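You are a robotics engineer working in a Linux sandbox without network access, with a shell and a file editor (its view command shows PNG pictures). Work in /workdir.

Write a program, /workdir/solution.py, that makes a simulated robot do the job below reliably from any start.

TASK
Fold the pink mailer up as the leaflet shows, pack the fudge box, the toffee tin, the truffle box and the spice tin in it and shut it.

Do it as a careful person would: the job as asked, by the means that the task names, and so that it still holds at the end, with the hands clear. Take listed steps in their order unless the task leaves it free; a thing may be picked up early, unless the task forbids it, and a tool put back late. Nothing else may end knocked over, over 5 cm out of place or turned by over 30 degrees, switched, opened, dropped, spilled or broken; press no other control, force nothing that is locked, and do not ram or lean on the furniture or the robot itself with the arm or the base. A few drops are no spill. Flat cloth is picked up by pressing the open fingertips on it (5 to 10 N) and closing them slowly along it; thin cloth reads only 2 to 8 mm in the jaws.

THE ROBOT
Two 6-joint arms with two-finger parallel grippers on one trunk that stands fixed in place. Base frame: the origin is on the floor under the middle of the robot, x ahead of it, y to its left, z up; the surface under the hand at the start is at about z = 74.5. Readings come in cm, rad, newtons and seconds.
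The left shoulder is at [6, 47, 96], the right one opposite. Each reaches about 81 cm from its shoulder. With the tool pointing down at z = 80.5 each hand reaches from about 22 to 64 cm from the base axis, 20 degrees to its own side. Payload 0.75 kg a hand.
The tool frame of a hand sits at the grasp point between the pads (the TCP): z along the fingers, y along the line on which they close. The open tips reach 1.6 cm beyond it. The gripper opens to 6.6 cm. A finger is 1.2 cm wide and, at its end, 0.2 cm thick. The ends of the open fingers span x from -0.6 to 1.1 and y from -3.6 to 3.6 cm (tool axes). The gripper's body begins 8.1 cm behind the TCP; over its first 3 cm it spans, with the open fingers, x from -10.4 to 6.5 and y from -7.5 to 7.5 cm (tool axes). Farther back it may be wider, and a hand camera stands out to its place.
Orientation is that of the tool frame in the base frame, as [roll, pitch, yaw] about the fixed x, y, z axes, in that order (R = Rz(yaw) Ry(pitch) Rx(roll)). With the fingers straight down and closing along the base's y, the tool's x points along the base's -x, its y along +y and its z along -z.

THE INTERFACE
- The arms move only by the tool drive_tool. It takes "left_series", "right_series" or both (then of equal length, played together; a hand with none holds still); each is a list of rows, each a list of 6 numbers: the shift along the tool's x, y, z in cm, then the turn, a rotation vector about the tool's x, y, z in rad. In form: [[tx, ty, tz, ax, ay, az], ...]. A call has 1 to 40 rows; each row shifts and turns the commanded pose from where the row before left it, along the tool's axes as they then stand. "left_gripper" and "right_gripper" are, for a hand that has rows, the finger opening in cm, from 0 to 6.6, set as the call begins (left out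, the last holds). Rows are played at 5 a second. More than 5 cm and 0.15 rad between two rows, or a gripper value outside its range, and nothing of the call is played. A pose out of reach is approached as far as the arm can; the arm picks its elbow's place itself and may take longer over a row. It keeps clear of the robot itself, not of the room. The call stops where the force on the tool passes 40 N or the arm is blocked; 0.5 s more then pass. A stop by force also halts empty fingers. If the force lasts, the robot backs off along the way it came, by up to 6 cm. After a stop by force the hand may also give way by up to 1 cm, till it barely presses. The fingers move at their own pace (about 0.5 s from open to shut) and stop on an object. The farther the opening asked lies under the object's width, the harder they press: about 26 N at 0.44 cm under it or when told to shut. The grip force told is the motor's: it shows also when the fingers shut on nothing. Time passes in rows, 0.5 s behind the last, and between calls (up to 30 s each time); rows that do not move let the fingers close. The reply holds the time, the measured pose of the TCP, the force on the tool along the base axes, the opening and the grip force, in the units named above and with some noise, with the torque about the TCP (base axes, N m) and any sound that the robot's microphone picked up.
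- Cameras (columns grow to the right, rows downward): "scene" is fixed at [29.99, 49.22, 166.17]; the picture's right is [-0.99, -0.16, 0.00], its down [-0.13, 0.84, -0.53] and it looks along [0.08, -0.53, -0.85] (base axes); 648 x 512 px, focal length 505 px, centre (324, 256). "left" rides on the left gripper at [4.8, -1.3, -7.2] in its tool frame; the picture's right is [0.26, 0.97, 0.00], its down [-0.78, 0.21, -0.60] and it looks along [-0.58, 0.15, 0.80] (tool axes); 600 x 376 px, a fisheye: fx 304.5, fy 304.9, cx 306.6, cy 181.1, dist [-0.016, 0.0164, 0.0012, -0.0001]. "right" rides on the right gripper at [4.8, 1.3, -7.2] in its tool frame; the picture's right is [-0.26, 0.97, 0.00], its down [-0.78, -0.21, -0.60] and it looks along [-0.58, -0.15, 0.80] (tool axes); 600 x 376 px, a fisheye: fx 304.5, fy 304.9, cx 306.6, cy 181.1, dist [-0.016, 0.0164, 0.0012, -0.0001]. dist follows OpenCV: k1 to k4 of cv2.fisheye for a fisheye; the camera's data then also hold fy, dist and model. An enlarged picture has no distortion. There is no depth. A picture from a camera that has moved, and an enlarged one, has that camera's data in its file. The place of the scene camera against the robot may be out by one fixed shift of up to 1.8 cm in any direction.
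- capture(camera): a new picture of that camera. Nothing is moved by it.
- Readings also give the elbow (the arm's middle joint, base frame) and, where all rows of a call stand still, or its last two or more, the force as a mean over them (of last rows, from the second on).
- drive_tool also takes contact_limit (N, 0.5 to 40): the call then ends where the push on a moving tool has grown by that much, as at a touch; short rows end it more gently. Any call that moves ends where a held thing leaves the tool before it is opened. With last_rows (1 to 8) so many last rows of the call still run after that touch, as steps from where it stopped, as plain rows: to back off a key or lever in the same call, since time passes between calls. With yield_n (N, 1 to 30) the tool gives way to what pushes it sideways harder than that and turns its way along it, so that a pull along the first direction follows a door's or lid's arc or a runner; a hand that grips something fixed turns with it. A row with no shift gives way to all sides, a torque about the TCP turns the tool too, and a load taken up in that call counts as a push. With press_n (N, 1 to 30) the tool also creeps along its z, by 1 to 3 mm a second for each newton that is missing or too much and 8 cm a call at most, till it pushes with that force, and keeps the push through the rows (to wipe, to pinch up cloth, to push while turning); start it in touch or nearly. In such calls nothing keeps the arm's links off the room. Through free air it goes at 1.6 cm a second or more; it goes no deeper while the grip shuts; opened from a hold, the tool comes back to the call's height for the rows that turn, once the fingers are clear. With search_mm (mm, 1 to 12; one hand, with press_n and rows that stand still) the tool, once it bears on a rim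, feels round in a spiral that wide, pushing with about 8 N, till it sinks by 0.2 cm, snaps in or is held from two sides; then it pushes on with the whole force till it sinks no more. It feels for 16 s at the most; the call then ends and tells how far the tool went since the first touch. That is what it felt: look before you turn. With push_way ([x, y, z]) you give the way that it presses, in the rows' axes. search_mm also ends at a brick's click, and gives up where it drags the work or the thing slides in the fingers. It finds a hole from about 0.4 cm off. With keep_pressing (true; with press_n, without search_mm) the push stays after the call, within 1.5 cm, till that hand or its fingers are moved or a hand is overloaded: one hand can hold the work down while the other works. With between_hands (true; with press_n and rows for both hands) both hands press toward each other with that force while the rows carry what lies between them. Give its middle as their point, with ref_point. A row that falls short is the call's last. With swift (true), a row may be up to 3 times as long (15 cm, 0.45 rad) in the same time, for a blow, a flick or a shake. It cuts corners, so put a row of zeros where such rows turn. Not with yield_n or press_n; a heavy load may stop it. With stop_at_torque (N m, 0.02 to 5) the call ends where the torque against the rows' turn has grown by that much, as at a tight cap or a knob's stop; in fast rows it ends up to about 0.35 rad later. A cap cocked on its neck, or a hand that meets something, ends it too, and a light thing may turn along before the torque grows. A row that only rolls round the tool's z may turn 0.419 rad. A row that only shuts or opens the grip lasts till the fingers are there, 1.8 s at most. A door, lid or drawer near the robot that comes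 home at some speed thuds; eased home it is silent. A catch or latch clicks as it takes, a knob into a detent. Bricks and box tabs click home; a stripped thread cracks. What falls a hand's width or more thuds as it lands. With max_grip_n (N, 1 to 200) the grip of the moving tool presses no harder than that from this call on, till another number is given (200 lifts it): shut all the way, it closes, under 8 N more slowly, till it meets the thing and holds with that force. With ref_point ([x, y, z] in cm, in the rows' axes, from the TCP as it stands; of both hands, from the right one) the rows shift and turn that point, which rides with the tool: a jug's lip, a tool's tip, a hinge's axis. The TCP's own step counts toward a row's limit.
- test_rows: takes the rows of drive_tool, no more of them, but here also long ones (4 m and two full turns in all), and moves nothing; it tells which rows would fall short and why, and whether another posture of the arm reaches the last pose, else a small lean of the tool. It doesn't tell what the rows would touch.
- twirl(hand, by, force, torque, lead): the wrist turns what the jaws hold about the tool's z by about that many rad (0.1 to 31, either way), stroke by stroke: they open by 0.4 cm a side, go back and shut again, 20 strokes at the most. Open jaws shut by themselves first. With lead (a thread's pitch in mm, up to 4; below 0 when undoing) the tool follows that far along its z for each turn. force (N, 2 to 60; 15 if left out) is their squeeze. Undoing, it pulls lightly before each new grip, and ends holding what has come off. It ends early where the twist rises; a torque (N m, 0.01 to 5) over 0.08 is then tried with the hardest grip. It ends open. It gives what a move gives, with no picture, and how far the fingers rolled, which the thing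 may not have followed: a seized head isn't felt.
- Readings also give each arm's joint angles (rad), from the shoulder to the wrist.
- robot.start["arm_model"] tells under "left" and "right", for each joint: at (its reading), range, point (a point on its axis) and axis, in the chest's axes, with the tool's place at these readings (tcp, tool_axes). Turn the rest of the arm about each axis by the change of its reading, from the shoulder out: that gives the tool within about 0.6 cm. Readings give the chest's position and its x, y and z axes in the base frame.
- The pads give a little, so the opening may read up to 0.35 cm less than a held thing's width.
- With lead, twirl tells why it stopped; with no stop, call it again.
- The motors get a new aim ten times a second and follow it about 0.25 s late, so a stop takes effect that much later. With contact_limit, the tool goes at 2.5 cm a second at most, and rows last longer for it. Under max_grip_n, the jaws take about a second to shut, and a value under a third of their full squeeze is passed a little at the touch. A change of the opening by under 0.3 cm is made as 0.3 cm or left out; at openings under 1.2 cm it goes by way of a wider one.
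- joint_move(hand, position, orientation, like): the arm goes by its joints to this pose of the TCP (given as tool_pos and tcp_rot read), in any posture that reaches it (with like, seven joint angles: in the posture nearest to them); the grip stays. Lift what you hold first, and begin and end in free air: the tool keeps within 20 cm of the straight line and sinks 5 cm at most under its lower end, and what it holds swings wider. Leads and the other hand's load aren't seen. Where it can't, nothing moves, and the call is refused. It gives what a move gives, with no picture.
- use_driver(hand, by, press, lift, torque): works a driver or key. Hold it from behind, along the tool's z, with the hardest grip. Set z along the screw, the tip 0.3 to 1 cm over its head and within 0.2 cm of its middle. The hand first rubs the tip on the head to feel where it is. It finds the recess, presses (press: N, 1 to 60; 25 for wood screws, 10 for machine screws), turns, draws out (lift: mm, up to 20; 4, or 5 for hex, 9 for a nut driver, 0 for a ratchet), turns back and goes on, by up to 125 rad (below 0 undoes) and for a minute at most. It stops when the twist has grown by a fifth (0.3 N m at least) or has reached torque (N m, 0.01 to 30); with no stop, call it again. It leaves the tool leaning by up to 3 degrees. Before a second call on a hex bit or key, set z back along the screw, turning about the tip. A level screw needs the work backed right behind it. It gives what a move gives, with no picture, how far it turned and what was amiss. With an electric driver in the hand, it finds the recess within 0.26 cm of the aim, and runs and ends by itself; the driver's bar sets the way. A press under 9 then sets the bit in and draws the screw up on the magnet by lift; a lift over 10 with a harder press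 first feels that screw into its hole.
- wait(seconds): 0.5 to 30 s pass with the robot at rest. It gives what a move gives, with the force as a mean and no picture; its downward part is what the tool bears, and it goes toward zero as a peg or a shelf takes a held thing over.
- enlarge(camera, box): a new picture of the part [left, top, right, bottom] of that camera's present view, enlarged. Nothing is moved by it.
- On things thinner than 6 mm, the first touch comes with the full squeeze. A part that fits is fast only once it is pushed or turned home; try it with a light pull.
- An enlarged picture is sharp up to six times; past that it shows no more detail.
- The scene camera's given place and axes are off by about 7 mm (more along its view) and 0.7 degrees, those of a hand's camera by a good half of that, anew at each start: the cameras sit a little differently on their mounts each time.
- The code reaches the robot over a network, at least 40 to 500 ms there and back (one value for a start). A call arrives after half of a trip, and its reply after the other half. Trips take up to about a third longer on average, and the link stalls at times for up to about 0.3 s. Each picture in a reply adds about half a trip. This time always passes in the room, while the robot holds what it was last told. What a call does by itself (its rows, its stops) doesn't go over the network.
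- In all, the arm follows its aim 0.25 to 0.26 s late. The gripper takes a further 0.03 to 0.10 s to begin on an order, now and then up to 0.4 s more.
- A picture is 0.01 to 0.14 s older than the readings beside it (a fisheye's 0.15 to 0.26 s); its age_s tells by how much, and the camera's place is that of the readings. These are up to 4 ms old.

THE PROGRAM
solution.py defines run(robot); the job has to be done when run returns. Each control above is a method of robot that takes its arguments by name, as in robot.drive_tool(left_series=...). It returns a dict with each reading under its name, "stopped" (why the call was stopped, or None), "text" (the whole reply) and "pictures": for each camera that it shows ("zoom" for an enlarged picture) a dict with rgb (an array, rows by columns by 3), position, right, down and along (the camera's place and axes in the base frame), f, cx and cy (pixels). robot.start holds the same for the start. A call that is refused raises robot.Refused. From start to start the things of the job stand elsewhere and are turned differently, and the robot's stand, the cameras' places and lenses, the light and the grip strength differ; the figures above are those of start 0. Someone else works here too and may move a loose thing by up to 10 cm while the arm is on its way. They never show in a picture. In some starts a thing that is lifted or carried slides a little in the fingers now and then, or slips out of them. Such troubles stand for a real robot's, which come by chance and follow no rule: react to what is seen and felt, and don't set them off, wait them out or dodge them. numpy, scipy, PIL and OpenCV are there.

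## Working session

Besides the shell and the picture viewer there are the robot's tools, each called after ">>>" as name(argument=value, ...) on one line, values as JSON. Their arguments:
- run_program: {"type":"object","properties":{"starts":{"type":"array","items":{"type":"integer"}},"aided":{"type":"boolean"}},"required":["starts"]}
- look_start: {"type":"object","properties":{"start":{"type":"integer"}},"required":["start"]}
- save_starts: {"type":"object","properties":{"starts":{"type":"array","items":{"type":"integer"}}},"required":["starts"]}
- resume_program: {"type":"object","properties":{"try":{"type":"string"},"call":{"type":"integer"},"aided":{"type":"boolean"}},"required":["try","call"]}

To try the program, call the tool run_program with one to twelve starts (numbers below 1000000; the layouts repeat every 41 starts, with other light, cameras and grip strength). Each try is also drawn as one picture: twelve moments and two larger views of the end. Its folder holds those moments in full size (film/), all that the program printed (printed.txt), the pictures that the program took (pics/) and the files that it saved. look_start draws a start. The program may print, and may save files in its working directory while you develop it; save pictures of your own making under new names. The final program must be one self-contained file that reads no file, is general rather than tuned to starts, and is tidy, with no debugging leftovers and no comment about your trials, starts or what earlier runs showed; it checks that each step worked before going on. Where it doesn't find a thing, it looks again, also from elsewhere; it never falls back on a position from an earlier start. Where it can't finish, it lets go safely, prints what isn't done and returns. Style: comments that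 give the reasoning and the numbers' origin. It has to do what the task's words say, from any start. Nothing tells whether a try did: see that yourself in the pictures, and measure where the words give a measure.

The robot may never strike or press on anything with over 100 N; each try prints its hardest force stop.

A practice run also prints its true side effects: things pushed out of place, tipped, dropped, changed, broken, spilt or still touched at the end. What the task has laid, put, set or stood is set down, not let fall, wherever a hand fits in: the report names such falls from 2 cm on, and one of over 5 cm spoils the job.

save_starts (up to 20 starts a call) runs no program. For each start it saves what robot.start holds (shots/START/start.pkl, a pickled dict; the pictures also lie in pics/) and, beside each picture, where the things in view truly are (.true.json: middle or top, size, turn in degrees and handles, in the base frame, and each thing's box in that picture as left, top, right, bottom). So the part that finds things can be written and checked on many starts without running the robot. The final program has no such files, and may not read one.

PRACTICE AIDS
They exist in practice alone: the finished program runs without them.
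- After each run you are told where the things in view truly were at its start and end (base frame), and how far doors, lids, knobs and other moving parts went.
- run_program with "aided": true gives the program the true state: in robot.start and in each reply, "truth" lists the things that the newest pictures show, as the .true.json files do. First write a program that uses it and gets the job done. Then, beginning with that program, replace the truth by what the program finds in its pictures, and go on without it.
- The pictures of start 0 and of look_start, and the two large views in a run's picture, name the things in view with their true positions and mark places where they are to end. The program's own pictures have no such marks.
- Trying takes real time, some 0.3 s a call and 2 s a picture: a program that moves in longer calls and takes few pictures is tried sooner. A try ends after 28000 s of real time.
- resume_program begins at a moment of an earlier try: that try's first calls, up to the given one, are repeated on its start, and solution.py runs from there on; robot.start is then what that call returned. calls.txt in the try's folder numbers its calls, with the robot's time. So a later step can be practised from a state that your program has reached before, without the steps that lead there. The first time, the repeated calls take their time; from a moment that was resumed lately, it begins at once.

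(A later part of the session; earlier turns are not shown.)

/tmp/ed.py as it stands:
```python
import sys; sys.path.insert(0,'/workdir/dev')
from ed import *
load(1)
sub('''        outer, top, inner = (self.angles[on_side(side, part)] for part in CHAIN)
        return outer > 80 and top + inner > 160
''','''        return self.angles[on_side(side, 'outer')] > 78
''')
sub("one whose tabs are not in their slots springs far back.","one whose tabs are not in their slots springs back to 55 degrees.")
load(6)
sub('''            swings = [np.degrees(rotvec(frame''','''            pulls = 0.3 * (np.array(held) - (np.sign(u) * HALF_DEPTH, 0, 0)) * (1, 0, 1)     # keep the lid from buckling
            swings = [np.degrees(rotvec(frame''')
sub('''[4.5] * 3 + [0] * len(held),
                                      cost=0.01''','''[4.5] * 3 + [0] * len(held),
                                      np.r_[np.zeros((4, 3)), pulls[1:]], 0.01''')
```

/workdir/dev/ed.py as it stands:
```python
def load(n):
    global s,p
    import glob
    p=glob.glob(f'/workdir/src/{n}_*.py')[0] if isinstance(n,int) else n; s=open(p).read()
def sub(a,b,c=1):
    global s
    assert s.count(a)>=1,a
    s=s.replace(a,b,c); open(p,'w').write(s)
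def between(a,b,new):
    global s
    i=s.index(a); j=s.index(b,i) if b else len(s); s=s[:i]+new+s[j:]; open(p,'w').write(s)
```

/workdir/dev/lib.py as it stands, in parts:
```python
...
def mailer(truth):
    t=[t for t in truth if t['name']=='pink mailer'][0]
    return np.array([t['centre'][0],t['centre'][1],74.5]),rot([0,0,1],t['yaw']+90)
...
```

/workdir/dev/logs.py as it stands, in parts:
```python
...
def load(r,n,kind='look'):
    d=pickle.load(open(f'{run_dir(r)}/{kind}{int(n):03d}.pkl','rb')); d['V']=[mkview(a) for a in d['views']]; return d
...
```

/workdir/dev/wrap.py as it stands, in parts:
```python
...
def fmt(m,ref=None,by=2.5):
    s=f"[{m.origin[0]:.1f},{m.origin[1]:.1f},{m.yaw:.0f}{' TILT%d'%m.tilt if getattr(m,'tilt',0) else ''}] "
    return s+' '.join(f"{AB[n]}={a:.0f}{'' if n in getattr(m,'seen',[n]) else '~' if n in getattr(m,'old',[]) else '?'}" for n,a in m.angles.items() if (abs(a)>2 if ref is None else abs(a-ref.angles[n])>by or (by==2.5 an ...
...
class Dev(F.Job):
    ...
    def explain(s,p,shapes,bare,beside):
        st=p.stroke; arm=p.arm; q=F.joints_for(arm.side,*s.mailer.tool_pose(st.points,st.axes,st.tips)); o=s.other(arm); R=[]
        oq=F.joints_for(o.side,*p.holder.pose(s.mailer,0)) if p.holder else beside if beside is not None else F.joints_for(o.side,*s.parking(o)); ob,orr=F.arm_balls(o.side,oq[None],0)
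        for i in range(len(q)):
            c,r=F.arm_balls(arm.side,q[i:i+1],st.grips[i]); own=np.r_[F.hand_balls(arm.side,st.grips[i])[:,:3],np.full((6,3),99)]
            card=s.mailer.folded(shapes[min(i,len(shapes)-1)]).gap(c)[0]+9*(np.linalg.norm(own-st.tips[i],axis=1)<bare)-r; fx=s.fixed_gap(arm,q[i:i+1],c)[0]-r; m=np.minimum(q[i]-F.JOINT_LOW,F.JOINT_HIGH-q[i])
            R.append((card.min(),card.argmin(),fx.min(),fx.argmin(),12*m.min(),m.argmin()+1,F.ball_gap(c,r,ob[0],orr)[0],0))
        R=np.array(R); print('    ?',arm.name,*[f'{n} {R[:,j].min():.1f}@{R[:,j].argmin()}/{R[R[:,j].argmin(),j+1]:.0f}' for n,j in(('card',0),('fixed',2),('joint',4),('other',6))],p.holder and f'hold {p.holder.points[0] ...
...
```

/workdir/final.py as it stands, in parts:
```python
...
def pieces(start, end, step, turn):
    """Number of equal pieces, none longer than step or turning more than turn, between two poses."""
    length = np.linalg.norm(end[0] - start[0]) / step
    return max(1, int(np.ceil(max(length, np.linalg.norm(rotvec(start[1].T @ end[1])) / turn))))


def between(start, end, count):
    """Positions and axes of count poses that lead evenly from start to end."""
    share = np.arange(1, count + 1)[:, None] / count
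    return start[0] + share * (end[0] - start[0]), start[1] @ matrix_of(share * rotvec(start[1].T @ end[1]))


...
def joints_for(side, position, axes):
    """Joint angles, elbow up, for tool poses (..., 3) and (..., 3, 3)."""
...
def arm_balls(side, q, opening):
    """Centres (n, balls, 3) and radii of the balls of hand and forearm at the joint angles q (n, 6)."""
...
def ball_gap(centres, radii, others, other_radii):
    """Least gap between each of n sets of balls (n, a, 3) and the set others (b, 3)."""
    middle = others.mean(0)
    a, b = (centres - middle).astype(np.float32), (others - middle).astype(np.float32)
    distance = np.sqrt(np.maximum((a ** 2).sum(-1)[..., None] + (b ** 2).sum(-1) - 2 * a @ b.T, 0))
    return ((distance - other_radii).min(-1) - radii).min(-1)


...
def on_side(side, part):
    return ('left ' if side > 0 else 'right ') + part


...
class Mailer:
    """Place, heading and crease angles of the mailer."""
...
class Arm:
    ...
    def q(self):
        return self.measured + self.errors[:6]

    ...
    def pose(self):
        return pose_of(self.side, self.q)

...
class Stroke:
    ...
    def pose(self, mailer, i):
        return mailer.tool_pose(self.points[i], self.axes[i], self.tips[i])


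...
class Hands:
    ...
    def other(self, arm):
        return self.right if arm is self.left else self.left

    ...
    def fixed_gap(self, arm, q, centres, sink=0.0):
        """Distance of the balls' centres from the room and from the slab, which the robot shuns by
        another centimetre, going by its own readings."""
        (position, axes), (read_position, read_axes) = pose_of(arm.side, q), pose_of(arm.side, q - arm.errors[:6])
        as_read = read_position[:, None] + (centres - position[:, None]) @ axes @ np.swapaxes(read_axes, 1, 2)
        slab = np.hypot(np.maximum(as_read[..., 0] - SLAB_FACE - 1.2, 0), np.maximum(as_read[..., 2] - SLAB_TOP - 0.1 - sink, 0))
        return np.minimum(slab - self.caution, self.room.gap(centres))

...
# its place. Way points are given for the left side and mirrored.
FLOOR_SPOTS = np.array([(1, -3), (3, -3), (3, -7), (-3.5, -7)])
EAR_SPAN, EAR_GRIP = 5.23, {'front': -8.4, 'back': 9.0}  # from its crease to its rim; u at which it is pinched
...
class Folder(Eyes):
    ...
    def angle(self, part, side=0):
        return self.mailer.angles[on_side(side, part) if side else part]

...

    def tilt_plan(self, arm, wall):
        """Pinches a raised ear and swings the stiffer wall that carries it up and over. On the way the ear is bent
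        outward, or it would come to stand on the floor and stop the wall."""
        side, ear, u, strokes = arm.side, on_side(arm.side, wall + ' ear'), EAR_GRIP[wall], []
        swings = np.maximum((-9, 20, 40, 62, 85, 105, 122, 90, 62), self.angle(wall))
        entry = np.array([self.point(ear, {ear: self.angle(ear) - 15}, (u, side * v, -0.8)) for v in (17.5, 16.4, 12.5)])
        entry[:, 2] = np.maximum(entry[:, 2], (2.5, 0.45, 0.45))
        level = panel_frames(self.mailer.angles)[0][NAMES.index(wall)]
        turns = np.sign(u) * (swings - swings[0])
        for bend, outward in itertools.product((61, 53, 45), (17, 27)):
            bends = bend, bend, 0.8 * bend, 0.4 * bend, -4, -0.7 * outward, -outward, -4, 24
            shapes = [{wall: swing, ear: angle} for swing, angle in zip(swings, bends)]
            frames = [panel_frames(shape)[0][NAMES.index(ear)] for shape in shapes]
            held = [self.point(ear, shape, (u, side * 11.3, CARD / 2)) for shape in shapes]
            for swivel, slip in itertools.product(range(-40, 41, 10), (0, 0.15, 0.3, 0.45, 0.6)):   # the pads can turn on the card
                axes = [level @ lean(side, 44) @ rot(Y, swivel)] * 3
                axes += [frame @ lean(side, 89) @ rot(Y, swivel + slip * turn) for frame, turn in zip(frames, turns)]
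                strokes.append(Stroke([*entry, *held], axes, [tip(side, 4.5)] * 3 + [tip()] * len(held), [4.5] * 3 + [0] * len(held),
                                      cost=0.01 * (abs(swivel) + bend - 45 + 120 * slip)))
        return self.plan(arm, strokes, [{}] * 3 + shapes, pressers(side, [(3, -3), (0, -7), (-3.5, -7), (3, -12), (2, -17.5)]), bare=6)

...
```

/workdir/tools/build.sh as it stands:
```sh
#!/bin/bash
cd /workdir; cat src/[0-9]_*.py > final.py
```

View /workdir/runs/151_start19/film.png

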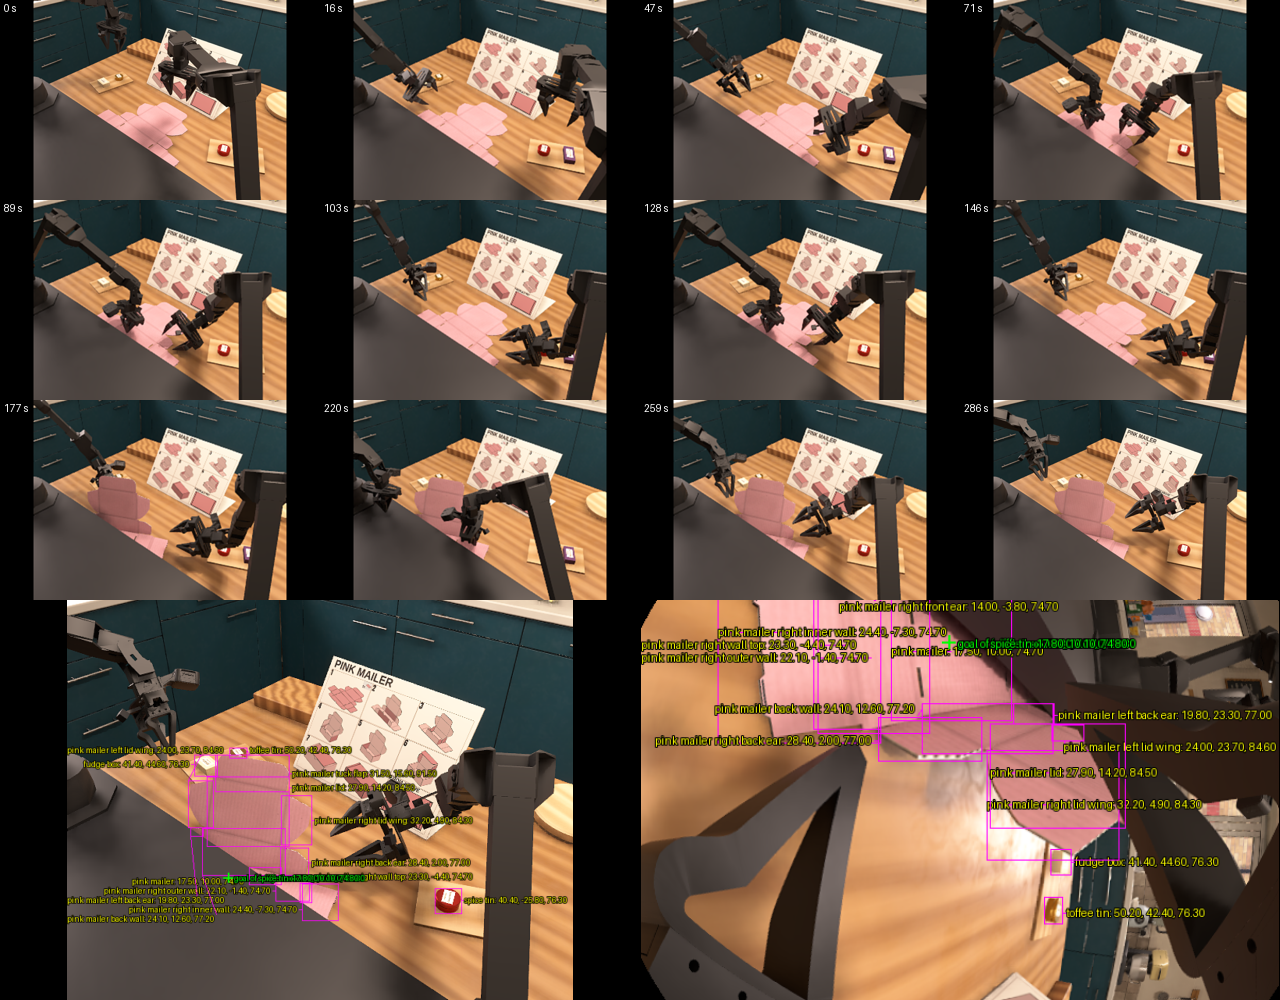

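```bash
cd /workdir; sed -n 66,82p runs/151_start19/calls.txt | cut -c1-200; cat dev/wrap.py | head -150
```

```text
66 146.1 s capture
67 146.3 s capture
68 152.9 s drive_tool
69 155.0 s drive_tool
70 155.8 s drive_tool
71 158.4 s drive_tool
72 159.9 s drive_tool
73 165.7 s drive_tool
74 166.7 s drive_tool
75 168.3 s drive_tool
76 169.4 s drive_tool
77 171.0 s drive_tool
78 176.8 s drive_tool
79 176.9 s capture
80 177.2 s capture
81 191.6 s drive_tool
82 191.7 s capture
"""development wrapper: logging, truth, resume, dry runs"""
import sys,os,re,pickle,time,traceback,importlib.util,shutil,numpy as np,cv2
sys.path.insert(0,'/workdir')
import final as F
from final import X,Y,Z,Mailer
np.set_printoptions(precision=1,suppress=True,linewidth=200)
LONG={'outer wall':'outer','wall top':'top','inner wall':'inner','lid wing':'wing','front wall':'front','back wall':'back','tuck flap':'flap'}
def cname(n):
    n=n[12:]
    if n in LONG or n=='lid': return LONG.get(n,n)
    s,_,r=n.partition(' '); return s+' '+LONG.get(r,r)
AB={n:(n[0].upper()+{'outer':'O','top':'T','inner':'I','back ear':'B','front ear':'F','wing':'W'}[n.split(' ',1)[1]] if ' ' in n else n) for n in F.CREASES}
def true_mailer(truth,base,since=-1):
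    ang=dict(base.angles); pose=base.vector()[:3]; seen=set(); old=set(); tilt=0
    for t in truth:
        if t['name']=='pink mailer': pose=[*t['centre'][:2],base.yaw+(t['yaw']+90-base.yaw+180)%360-180]; seen.add('pose'); tilt=t.get('tilt',0)
        elif 'now' in t and cname(t['name']) in ang: ang[cname(t['name'])]=t['now']; (seen if t.get('n',0)>=since else old).add(cname(t['name']))
    m=Mailer(*pose,ang); m.seen=seen; m.old=old; m.tilt=tilt; return m
def fmt(m,ref=None,by=2.5):
    s=f"[{m.origin[0]:.1f},{m.origin[1]:.1f},{m.yaw:.0f}{' TILT%d'%m.tilt if getattr(m,'tilt',0) else ''}] "
    return s+' '.join(f"{AB[n]}={a:.0f}{'' if n in getattr(m,'seen',[n]) else '~' if n in getattr(m,'old',[]) else '?'}" for n,a in m.angles.items() if (abs(a)>2 if ref is None else abs(a-ref.angles[n])>by or (by==2.5 and n in('front','back') and n in getattr(m,'seen',[]))))
class Proxy:
    def __init__(s,robot):
        s.r=robot; s.start=robot.start; s.Refused=getattr(robot,'Refused',None); s.n=0; s.known={}; s.last={'clock':robot.start['clock']}; s.note(robot.start)
    def note(s,r):
        for t in r.get('truth') or []: s.known[t['name']]=dict(t,n=s.n)
    @property
    def truth(s): return list(s.known.values())
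    def __getattr__(s,name):
        def call(**k):
            r=getattr(s.r,name)(**k); s.n+=1; s.last={'clock':r.get('clock',s.last['clock'])}; s.note(r)
            if name not in('capture','enlarge'):
                s.F={h:np.array(r[h+'_wrist_force']) for h in('left','right') if h+'_wrist_force' in r}
                for h,sd in(('left',1),('right',-1)):
                    if h+'_joint angles' in r and r[h+'_joint angles'][5]<0: print('   FLIPPED',s.n,h)
                extra=[l for l in r['text'].split('\n') if l and not re.match(r'(stops so far|clock|left_|right_|chest|left joints|right joints)',l)]
                if extra: print('   NOTE',s.n,*[x[:70 if 'out of reach' not in x else 0]+(x[:10]+x[60:220] if 'out of reach' in x else '') for x in extra if 'force on the tool passed' not in x])
            return r
        return call
class Dev(F.Job):
    ZOOM=True; NOPEEK={'turn_to','withdraw','recover'}; PEEK=(); SPLIT=(); MAXTRY={}; FORCES=False; CAM=None; TRUTH=False; DRY=False; STOP=None; LOOKS=999; VERBOSE=False; ITEMS_TRUE=True
    def save(s):
        if not s.DRY: pickle.dump((s.robot.n,{k:v for k,v in s.__dict__.items() if k not in('robot','whys')},s.robot.last,s.robot.known),open(f"/workdir/dev/st/{s.robot.last['clock']}_{os.getpid()}.pkl",'wb'))
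    def log(s,kind,**k):
        if not s.DRY: pickle.dump(k,open(f'{kind}{s.robot.n:03d}.pkl','wb'))
    def view(s,arm):
        if s.DRY: return F.Camera(arm,arm.measured)
        v=super().view(arm); v.args=dict(arm=pickle.dumps(arm),other=pickle.dumps(s.other(arm)),pic={'rgb':cv2.imencode('.png',v.rgb)[1]}); s.recent=getattr(s,'recent',[])[-13:]+[v.args]; return v
    def calibrate(s):
        if s.DRY: s.mailer=s.robot.r.mailer; s.room.note_leaflet(s.mailer); return
        super().calibrate(); s.log('cal',views=s.recent,truth=s.robot.start.get('truth')); s.recent=[]
        print('calibrated',s.robot.n,s.robot.last['clock'],s.mailer.vector()[:3],fmt(true_mailer(s.robot.start.get('truth') or [],s.mailer)))
        for a in s.arms: print('  ',np.degrees(a.errors[:6]),a.errors[6:9],'lag',(a.lag*1e3).astype(int).tolist())
    def anchor(s,arm):
        if s.DRY: return
        b=(arm.measured-arm.commanded)*1e3; super().anchor(arm); print('   anchor',arm.name,b.astype(int),((arm.measured-arm.commanded)*1e3).astype(int))
    def true_items(s,items):
        T=s.robot.known
        for i in items:
            t=T[i.name]; i.top=np.array(t['centre'])+Z*i.size[2]/2; i.yaw=t['yaw']
    def scan(s,items):
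        if s.DRY: return s.true_items(items)
        s.recent=[]
        try: super().scan(items)
        finally: s.log('survey',views=s.recent,truth=s.robot.truth)
        if s.robot.truth: print('scan',len(s.recent),*[i.top[:2]-s.robot.known[i.name]['centre'][:2] for i in items if i.name in s.robot.known])
    def find_item(s,item):
        if s.DRY: return s.true_items([item])
        s.recent=[]; b=item.top.copy()
        try: super().find_item(item)
        finally: s.log('item',views=s.recent,truth=s.robot.truth,name=item.name)
        print(f' found {item.name} {len(s.recent)}',item.top-b,item.name in s.robot.known and item.top[:2]-s.robot.known[item.name]['centre'][:2],end=' ')
    def pick(s,arm,item):
        if s.DRY: s.attempt=1; s.view=lambda arm:None; O=F.Overview; F.Overview=lambda *a:type('o',(),{'find':lambda *a:(0,0,0)})()
        s.recent=[]; b=item.top.copy()
        try: super().pick(arm,item)
        finally:
            if s.DRY: F.Overview=O; del s.view
            else: s.log('hover',views=s.recent,truth=s.robot.truth,name=item.name); print('hover',item.top[:2]-b[:2],arm.opening,end=' ')
    def zoom(s,P,rad):
        c=s.scene; q=(P-c['position'])@np.c_[c['right'],c['down'],c['along']]; x,y=np.array([c['cx'],c['cy']])+c['f']*q[:2]/q[2]; w=rad*c['f']/q[2]
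        s.robot.enlarge(camera='scene',box=[int(v) for v in(max(0,x-1.26*w),max(0,y-w),min(648,x+1.26*w),min(512,y+w))])
    def interpret(s,views,errors):
        if s.DRY:
            s.mailer=s.mailer.folded(s.hopes); return F.Sighting(s.mailer,1,np.zeros(3))
        t0=time.process_time(); S=super().interpret(views,errors); m=S.mailer; s.dt=time.process_time()-t0
        T=true_mailer(s.robot.truth,m,s.free_since)
        s.log('look',views=[v.args for v in views],before=s.mailer,hopes=s.hopes,errors=errors,truth=T,raw=s.robot.truth,items=pickle.dumps(s.room))
        tail=f"| {S.found:.2f}"+''.join(f' ±{AB[n]}{d:.0f}' for n,d in zip(F.CREASES,S.doubts[3:]) if d>3.5 and not n.endswith(('top','inner')))
        if not s.robot.truth: print(f" {s.robot.n} t{s.robot.last['clock']:.0f}",fmt(m,s.mailer),tail); return S
        for n in T.old:
            if n in s.hopes or abs(m.angles[n]-T.angles[n])<9 or abs(m.angles[n]-s.mailer.angles[n])<6: T.angles[n]=m.angles[n]
        bad=' '.join(f"{AB[n]}={a:.0f}/{T.angles[n]:.0f}" for n,a in m.angles.items() if abs(a-T.angles[n])>(9 if n.endswith(('top','inner')) else 5)); d=m.vector()[:3]-T.vector()[:3]
        print(f" {s.robot.n} t{s.robot.last['clock']:.0f}",fmt(T,s.mailer,5),tail,d if (np.abs(d)>(.45,.45,2)).any() else '',bad and 'VIS '+bad)
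        if not s.TRUTH or not(bad or (np.abs(d)>(.7,.7,3)).any()): return S
        return F.Sighting(F.refine(views,T,errors,np.r_[.3,.3,1,[.5 if n in T.seen else 5 for n in F.CREASES]],(5,3,3)).mailer,1,np.zeros(3))
    def look(s,holder=None):
        s.free_since=s.robot.n; super().look(holder); s.recent=[]
        if holder is None:
            s.save(); Dev.LOOKS-=1
            if Dev.LOOKS<=0: raise SystemExit
    def plan(s,*a,**k):
        p=super().plan(*a,**k); s.costs=getattr(s,'costs',[])+[f'{p.arm.name[0]}{p.cost:.1f}']
        s.whys=getattr(s,'whys',[])[-6:]+[(p.stroke,(p,a[2],k.get('bare',4),k.get('beside')))]
        return p
    def approach(s,strokes,park=False):
        for st,why in getattr(s,'whys',[]):
            if s.VERBOSE and why[0].cost>s.VERBOSE and any(st is x for x in strokes.values()): s.explain(*why)
        super().approach(strokes,park)
    def begin(s,plan):
        if plan.cost>20:
            for st,why in s.whys:
                if why[0].cost>15: s.explain(*why)
        super().begin(plan)
    def explain(s,p,shapes,bare,beside):
        st=p.stroke; arm=p.arm; q=F.joints_for(arm.side,*s.mailer.tool_pose(st.points,st.axes,st.tips)); o=s.other(arm); R=[]
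        oq=F.joints_for(o.side,*p.holder.pose(s.mailer,0)) if p.holder else beside if beside is not None else F.joints_for(o.side,*s.parking(o)); ob,orr=F.arm_balls(o.side,oq[None],0)
        for i in range(len(q)):
            c,r=F.arm_balls(arm.side,q[i:i+1],st.grips[i]); own=np.r_[F.hand_balls(arm.side,st.grips[i])[:,:3],np.full((6,3),99)]
            card=s.mailer.folded(shapes[min(i,len(shapes)-1)]).gap(c)[0]+9*(np.linalg.norm(own-st.tips[i],axis=1)<bare)-r; fx=s.fixed_gap(arm,q[i:i+1],c)[0]-r; m=np.minimum(q[i]-F.JOINT_LOW,F.JOINT_HIGH-q[i])
            R.append((card.min(),card.argmin(),fx.min(),fx.argmin(),12*m.min(),m.argmin()+1,F.ball_gap(c,r,ob[0],orr)[0],0))
        R=np.array(R); print('    ?',arm.name,*[f'{n} {R[:,j].min():.1f}@{R[:,j].argmin()}/{R[R[:,j].argmin(),j+1]:.0f}' for n,j in(('card',0),('fixed',2),('joint',4),('other',6))],p.holder and f'hold {p.holder.points[0]} {s.rate(o,[p.holder],shapes,2.2,2)[0]}')
    def until(s,done,move,failure,tries=5):
        def logged():
            s.costs=[]
            if s.attempt>=s.MAXTRY.get(s.stage,99): print('ABORT'); raise SystemExit
            s.ops=[]
            try: move()
            except F.Setback:
                if s.DRY: print('   at',[f.name for f in traceback.extract_tb(sys.exc_info()[2])][1:]); 
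                raise
            finally: print(s.ops[0] if s.ops else move.__name__,s.attempt,*s.costs,end=': ')
        super().until(done,logged,failure,tries)
    def play(s,paths,*a,**k):
        r=super().play(paths,*a,**k); stack=[f.name for f in traceback.extract_stack()]
        if not s.DRY and 'travel' not in stack and stack.count('play')==1 and any(n in stack for n in s.PEEK) and not(s.NOPEEK&set(stack)): s.peek(stack[-2],paths)
        return r
    def follow(s,strokes,*a,**k):
        stack=[f.name for f in traceback.extract_stack()]
        if s.DRY or not any(n in stack for n in s.SPLIT) or 'begin' in stack or 'lift_edge' in stack: return super().follow(strokes,*a,**k)
        n=len(next(iter(strokes.values())).points)
        for i in range(1,n): super().follow({arm:st[i-1:i+1] for arm,st in strokes.items()},*a,**k)
    def peek(s,tag,arms,rad=14):
        c=s.scene; P=s.mailer.to_base((0,0,4)); q=(P-c['position'])@np.c_[c['right'],c['down'],c['along']]; x,y=np.array([c['cx'],c['cy']])+c['f']*q[:2]/q[2]; w=rad*c['f']/q[2]
        if not s.CAM: pass
        elif s.CAM=='scene': s.robot.enlarge(camera='scene',box=[int(v) for v in(max(0,x-1.26*w),max(0,y-w),min(648,x+1.26*w),min(512,y+w))])
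        else:
            a=list(arms)[-1]; s.robot.enlarge(camera=a.name,box=[110,70,500,314]) if s.CAM=='hand' else s.robot.capture(camera=a.name)
        T=true_mailer([t for t in s.robot.truth if t['n']>=s.robot.n-1],s.mailer)
        print('    ',s.robot.n,tag,*[f"{a.name[0]}{s.mailer.axes.T@(a.pose()[0]+a.pose()[1]@F.tip()-s.mailer.origin)}g{a.opening:.1f}" for a in arms],fmt(T,s.mailer),*[f'{a.name[0]}F{s.robot.F[a.name].round()} lag{((a.measured-a.commanded)*1e3).astype(int)}' for a in arms if s.FORCES])
```

```bash
cd /workdir; ls -t dev/st | head -400 | grep -E "^(146\.3|11[01]\.|12[34]\.)" ; sed -n 150,220p dev/wrap.py; grep -n "^47 \|^53 " runs/151_start29/calls.txt; grep -n "^65 " runs/151_start26/calls.txt
```

```text
124.4_20646.pkl
124.5_20632.pkl
110.5_20614.pkl
110.7_20642.pkl
        print('    ',s.robot.n,tag,*[f"{a.name[0]}{s.mailer.axes.T@(a.pose()[0]+a.pose()[1]@F.tip()-s.mailer.origin)}g{a.opening:.1f}" for a in arms],fmt(T,s.mailer),*[f'{a.name[0]}F{s.robot.F[a.name].round()} lag{((a.measured-a.commanded)*1e3).astype(int)}' for a in arms if s.FORCES])
def named(n):
    def op(s,*a,**k):
        s.ops=getattr(s,'ops',[])+[n]; return getattr(F.Job,n)(s,*a,**k)
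    setattr(Dev,n,op)
for n in 'pry tilt drag fold_ear lift_side turn lock_at_slab lock_second_side reseat pack_item fold_wings fold_flap lead_wings_in tuck_flap press_lid'.split(): named(n)
def fix(job):
    for a in getattr(job,'arms',job):
        a.__dict__.setdefault('adrift',False)
        if not hasattr(a,'lens'):
            c=pickle.load(open('/workdir/shots/5/start.pkl','rb'))['pictures'][a.name]; a.lens={'size':(376,600),**{k:c[k] for k in('f','fy','cx','cy','dist')}}
def main(robot,cls=None,then=None,QUIET=False,**config):
    if QUIET:
        import contextlib
        with open('log.txt','w',buffering=1) as f,contextlib.redirect_stdout(f): j=main(robot,cls,then,**config); print('cpu',round(time.process_time()))
        print(*open('log.txt').readlines()[-3:]); return j
    cls=cls or Dev
    for k,v in config.items(): setattr(Dev,k,v)
    p=Proxy(robot)
    if robot.start['clock']>0:
        D='/workdir/dev/st/'; C=[pickle.load(open(D+f,'rb')) for f in os.listdir(D) if abs(robot.start['clock']-float(f.split('_')[0]))<3]
        dist=lambda c:sum(np.abs(c[1][h].measured-F.joints_for(sd,np.array(robot.start[h+'_tool_pos']),F.Rotation.from_euler('xyz',robot.start[h+'_tcp_rot']).as_matrix())).sum() for h,sd in(('left',1),('right',-1)))+.01*abs(c[2]['clock']-robot.start['clock'])
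        c=min(C,key=dist); job=cls.__new__(cls); job.__dict__.update(c[1]); job.robot=p; p.n=c[0]; job.room.__dict__.setdefault('in_hand',None); job.__dict__.setdefault('caution',0.); job.__dict__.setdefault('clicks',0); job.likely=None; [i.__dict__.setdefault('is_pale',max(i.tint)<0) for i in job.room.items]; [i.__dict__.setdefault('tint',j.tint) for i,j in zip(job.room.items,F.items_to_pack())]; fix(job); p.known={**(c[3] if len(c)>3 else {}),**{k:dict(v,n=p.n) for k,v in p.known.items()}}; print('resumed',c[0],round(dist(c),3),job.stage,fmt(job.mailer))
    else: job=cls(p); job.stage='calibrate'; job.scene={k:v for k,v in robot.start['pictures']['scene'].items() if k!='rgb'}
    if not Dev.DRY: shutil.copy('/workdir/final.py','final_used.txt')
    S=F.Job.STAGES
    try:
        if then: return then(job)
        for stage in S[S.index(job.stage):]:
            job.stage=stage
            if stage!='calibrate': job.save()
            if stage==Dev.STOP: break
            getattr(job,stage)()
        print('END',p.n,p.last['clock'])
    except SystemExit: pass
    except (F.GiveUp,F.Setback) as e: print('GAVE UP',e); job.recover()
    return job
47:47 111.4 s capture
53:53 131.0 s drive_tool
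65:65 124.7 s capture
```

```bash
cd /workdir; ls -t dev/st | head -450 | grep -E "^(14[5-6]\.|111\.)"; cat > /tmp/w/t1.py <<'EOF'
import sys; sys.path.insert(0,'/workdir/dev')
from wrap import *
import glob
def state(t,x):
    for f in sorted(glob.glob('/workdir/dev/st/*.pkl'),key=os.path.getmtime)[::-1][:450]:
        if abs(float(os.path.basename(f).split('_')[0])-t)<1.5:
            c=pickle.load(open(f,'rb'))
            if abs(c[1]['mailer'].origin[0]-x)<0.9:
                j=Dev.__new__(Dev); j.__dict__.update(c[1]); return j
if __name__=='__main__':
  for t,x,side in((146.3,23.1,-1),(111.4,24,1),(124.7,22.2,-1)):
    j=state(t,x); arm=j.left if side>0 else j.right
    print(fmt(j.mailer)); p=j.tilt_plan(arm,'back'); j.explain(*j.whys[-1][1]); st=p.stroke; o=j.other(arm)
    hp=p.holder.pose(j.mailer,0); oq=F.joints_for(o.side,*hp); print('holder',hp[0],hp[1][:,2]*10,hp[1][:,0]*10); ob,orr=F.arm_balls(o.side,oq[None],0)
    row=0
    for i in range(4,len(st.points)):
        a,b=st.pose(j.mailer,i-1),st.pose(j.mailer,i); n=F.pieces(a,b,1.2,.11); P,A=F.between(a,b,n); q=F.joints_for(side,P,A)
        c,r=F.arm_balls(side,q,0); fx=j.fixed_gap(arm,q,c)-r; tb=(c[...,2]-F.TABLE-r)[:,24:]
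        for k in range(n):
            row+=1
            if row%2==0 and 14<row<36: print(row,i,P[k],np.round(q[k],2).tolist(),'fixed %.1f/%d table %.1f/%d other %.1f'%(fx[k].min(),fx[k].argmin(),tb[k].min(),tb[k].argmin()+24,F.ball_gap(c[k:k+1],r,ob[0],orr)[0]))
EOF
tools/py /tmp/w/t1.py
```

```text
145.0_20646.pkl
145.9_20642.pkl
145.9_20594.pkl
[23.2,6.2,-4] RB=18
    ? right card -2.2@8/38 fixed 1.0@1/24 joint 3.5@3/2 other 19.0@9/0 hold [ 2.  17.5  0.3] [0.5]
holder [27.1 24.1 76.1] [-2.9 -3.  -9.1] [-6.3 -6.5  4.2]
16 7 [28.8 -6.  79.5] [0.91, 0.53, 1.85, 0.71, 0.59, -1.0] fixed 7.7/37 table 8.8/42 other 22.2
18 7 [28.6 -6.  79.5] [0.94, 0.51, 1.87, 0.63, 0.54, -1.1] fixed 6.7/37 table 8.7/42 other 22.0
20 8 [28.2 -5.8 79.6] [1.0, 0.49, 1.88, 0.38, 0.48, -0.97] fixed 5.6/37 table 9.1/42 other 20.8
22 8 [27.7 -5.7 79.6] [1.07, 0.48, 1.89, 0.09, 0.44, -0.79] fixed 4.4/37 table 9.5/42 other 20.0
24 9 [27.2 -5.5 79.6] [1.15, 0.48, 1.9, -0.28, 0.44, -0.51] fixed 3.2/37 table 9.5/37 other 19.4
26 9 [26.6 -5.3 79.5] [1.24, 0.5, 1.9, -0.65, 0.51, -0.2] fixed 2.0/37 table 8.5/37 other 19.0
28 10 [26.6 -5.3 79.5] [1.24, 0.5, 1.89, -0.65, 0.52, -0.17] fixed 2.0/37 table 8.5/37 other 18.8
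30 10 [27.1 -5.5 79.5] [1.16, 0.48, 1.89, -0.31, 0.45, -0.39] fixed 3.1/37 table 9.5/37 other 19.0
32 10 [27.6 -5.7 79.5] [1.07, 0.48, 1.89, 0.09, 0.43, -0.68] fixed 4.4/37 table 9.3/42 other 19.9
34 10 [28.2 -5.9 79.6] [0.99, 0.49, 1.89, 0.47, 0.47, -0.96] fixed 5.8/37 table 8.9/42 other 21.4
[24.3,-5.8,3] LB=26
    ? left card -2.1@8/40 fixed 0.9@9/24 joint 4.5@3/2 other 17.2@9/0 hold [  2.  -17.5   0.3] [0.5]
holder [ 27.7 -23.9  76.1] [-2.9  3.1 -9.1] [-6.1  6.7  4.2]
16 7 [30.1  6.1 79.5] [-0.9, 0.55, 1.79, -0.59, 0.64, 1.03] fixed 7.7/31 table 9.0/42 other 21.5
18 8 [29.8  6.  79.6] [-0.95, 0.53, 1.8, -0.4, 0.59, 0.98] fixed 6.6/31 table 9.4/42 other 20.5
20 8 [29.3  5.9 79.6] [-1.03, 0.52, 1.8, -0.12, 0.56, 0.81] fixed 5.4/31 table 9.9/42 other 19.1
22 8 [28.9  5.7 79.6] [-1.1, 0.51, 1.81, 0.17, 0.56, 0.63] fixed 4.3/24 table 10.2/31 other 18.2
24 9 [28.3  5.5 79.5] [-1.2, 0.53, 1.8, 0.51, 0.62, 0.34] fixed 2.5/24 table 9.1/24 other 17.4
26 9 [27.6  5.3 79.4] [-1.29, 0.57, 1.79, 0.78, 0.73, 0.13] fixed 0.9/24 table 7.6/24 other 17.2
28 10 [28.1  5.5 79.4] [-1.21, 0.54, 1.8, 0.55, 0.64, 0.25] fixed 2.2/24 table 8.9/24 other 17.1
30 10 [28.6  5.7 79.5] [-1.13, 0.52, 1.81, 0.28, 0.58, 0.44] fixed 3.6/31 table 9.9/31 other 17.6
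32 10 [29.1  5.9 79.5] [-1.05, 0.51, 1.81, -0.04, 0.55, 0.66] fixed 4.9/31 table 9.8/42 other 18.8
34 10 [29.6  6.  79.6] [-0.97, 0.52, 1.82, -0.36, 0.56, 0.89] fixed 6.3/31 table 9.4/42 other 20.4
[21.8,3.8,9] RB=12
    ? right card 0.8@9/7 fixed 3.0@9/30 joint 0.6@9/6 other 25.3@2/0 hold [ 2.  17.5  0.3] [1.3]
holder [21.8 22.3 75.9] [-3.3 -5.5 -7.7] [-8.9 -1.   4.5]
16 7 [30.  -7.5 79.1] [0.7, 0.62, 2.02, 1.63, 0.84, -2.35] fixed 5.8/37 table 3.5/42 other 27.9
18 8 [29.8 -7.5 79.1] [0.71, 0.61, 2.01, 1.56, 0.81, -2.45] fixed 5.8/37 table 3.8/42 other 27.8
20 8 [29.4 -7.4 79.3] [0.74, 0.58, 2.02, 1.51, 0.74, -2.54] fixed 5.5/30 table 4.4/42 other 27.7
22 8 [29.1 -7.4 79.4] [0.77, 0.54, 2.03, 1.46, 0.66, -2.64] fixed 5.1/30 table 5.1/42 other 27.5
24 9 [28.6 -7.3 79.4] [0.83, 0.5, 2.08, 1.51, 0.52, -2.79] fixed 4.1/30 table 5.9/42 other 27.4
26 9 [28.  -7.3 79.4] [0.9, 0.46, 2.12, 1.63, 0.38, -3.0] fixed 3.0/30 table 6.7/37 other 27.2
28 10 [28.4 -7.4 79.3] [0.85, 0.49, 2.1, 1.6, 0.49, -2.82] fixed 3.6/30 table 5.8/42 other 27.4
30 10 [28.9 -7.4 79.3] [0.79, 0.53, 2.08, 1.61, 0.61, -2.69] fixed 4.2/30 table 4.9/42 other 27.6
32 10 [29.3 -7.5 79.2] [0.75, 0.57, 2.06, 1.64, 0.72, -2.56] fixed 4.8/37 table 4.1/42 other 27.8
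34 11 [29.6 -7.5 79.2] [0.73, 0.59, 2.07, 1.7, 0.76, -2.45] fixed 4.9/37 table 3.8/42 other 27.9
```

```bash
cd /workdir; cat /tmp/w/ed.py; cp -r src dev/src_run151; cat > /tmp/w/e.py <<'EOF'
from ed import *
load(6)
sub('''        swings = np.maximum((-9, 20, 40, 62, 85, 105, 122, 90, 62), self.angle(wall))
''','''        peak = 90 if self.is_near_slab() else 122
        swings = np.clip((-9, 20, 40, 62, 85, 105, 122, 90, peak / 2), self.angle(wall), peak)
''')
sub('''    def tilt_plan(self, arm, wall):
''','''    def is_near_slab(self):
        """There the hand has room to swing the back wall only as far as upright."""
        return self.mailer.origin[0] < NEAR

    def tilt_plan(self, arm, wall):
''')
sub('''FLOOR_SPOTS =''','''NEAR = 27
FLOOR_SPOTS =''')
EOF
tools/py /tmp/w/e.py; tools/build.sh; cat > /tmp/w/t2.py <<'EOF'
import sys; sys.path.insert(0,'/tmp/w')
from t1 import *
from multiprocessing import Pool
def f(a):
    x,y,yaw=a; j=state(146.3,23.1); j.room.boards=[]; j.room.items=[]; j.room.leaflet=None; out=[]
    for near in(0,99):
        F.NEAR=near
        for arm in j.arms:
            j.mailer=Mailer(x,y,yaw,{F.on_side(arm.side,'back ear'):20}); out.append(j.tilt_plan(arm,'back').cost)
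    return a,out
with Pool(8) as P:
    for a,o in P.map(f,[(x,y,yaw) for x in(22,24,26,28) for y,yaw in((6,-4),(-6,3),(0,0),(-10,-10),(6,10),(-10,10),(6,-10))]): print(a,np.array(o))
EOF
time tools/py /tmp/w/t2.py; nproc
```

```text
(22, 6, -4) [6.8 4.4 1.3 1.2]
(22, -6, 3) [4.6 6.7 1.3 1.4]
(22, 0, 0) [4.7 4.6 1.3 1.3]
(22, -10, -10) [1.6 6.8 1.5 1.6]
(22, 6, 10) [6.7 2.  1.6 1.7]
(22, -10, 10) [4.6 9.6 1.5 1.7]
(22, 6, -10) [7.2 4.5 1.5 1.4]
(24, 6, -4) [6.7 4.4 1.2 1.1]
(24, -6, 3) [4.6 6.6 1.1 1.2]
(24, 0, 0) [4.6 4.5 1.1 1.1]
(24, -10, -10) [1.3 6.5 1.3 1.4]
(24, 6, 10) [6.7 1.6 1.4 1.4]
(24, -10, 10) [4.6 9.1 1.4 1.3]
(24, 6, -10) [6.7 4.4 1.2 1.3]
(26, 6, -4) [6.2 2.2 1.1 1.1]
(26, -6, 3) [1.9 6.3 1.1 1.1]
(26, 0, 0) [4.3 4.3 1.1 1.1]
(26, -10, -10) [1.3 6.5 1.3 1.4]
(26, 6, 10) [6.7 1.4 1.3 1.2]
(26, -10, 10) [4.6 6.7 1.1 1.2]
(26, 6, -10) [4.2 4.4 1.2 1.1]
(28, 6, -4) [6.1 1.6 1.  1. ]
(28, -6, 3) [1.5 6.1 1.  1. ]
(28, 0, 0) [2.4 2.4 1.  1. ]
(28, -10, -10) [1.3 6.4 1.2 1.3]
(28, 6, 10) [6.4 1.3 1.2 1.2]
(28, -10, 10) [2.5 5.7 1.  1.1]
(28, 6, -10) [2.6 4.3 1.1 1. ]
2cat: /tmp/w/ed.py: No such file or directory

real	1m10.565s
user	1m57.108s
sys	0m13.320s
```

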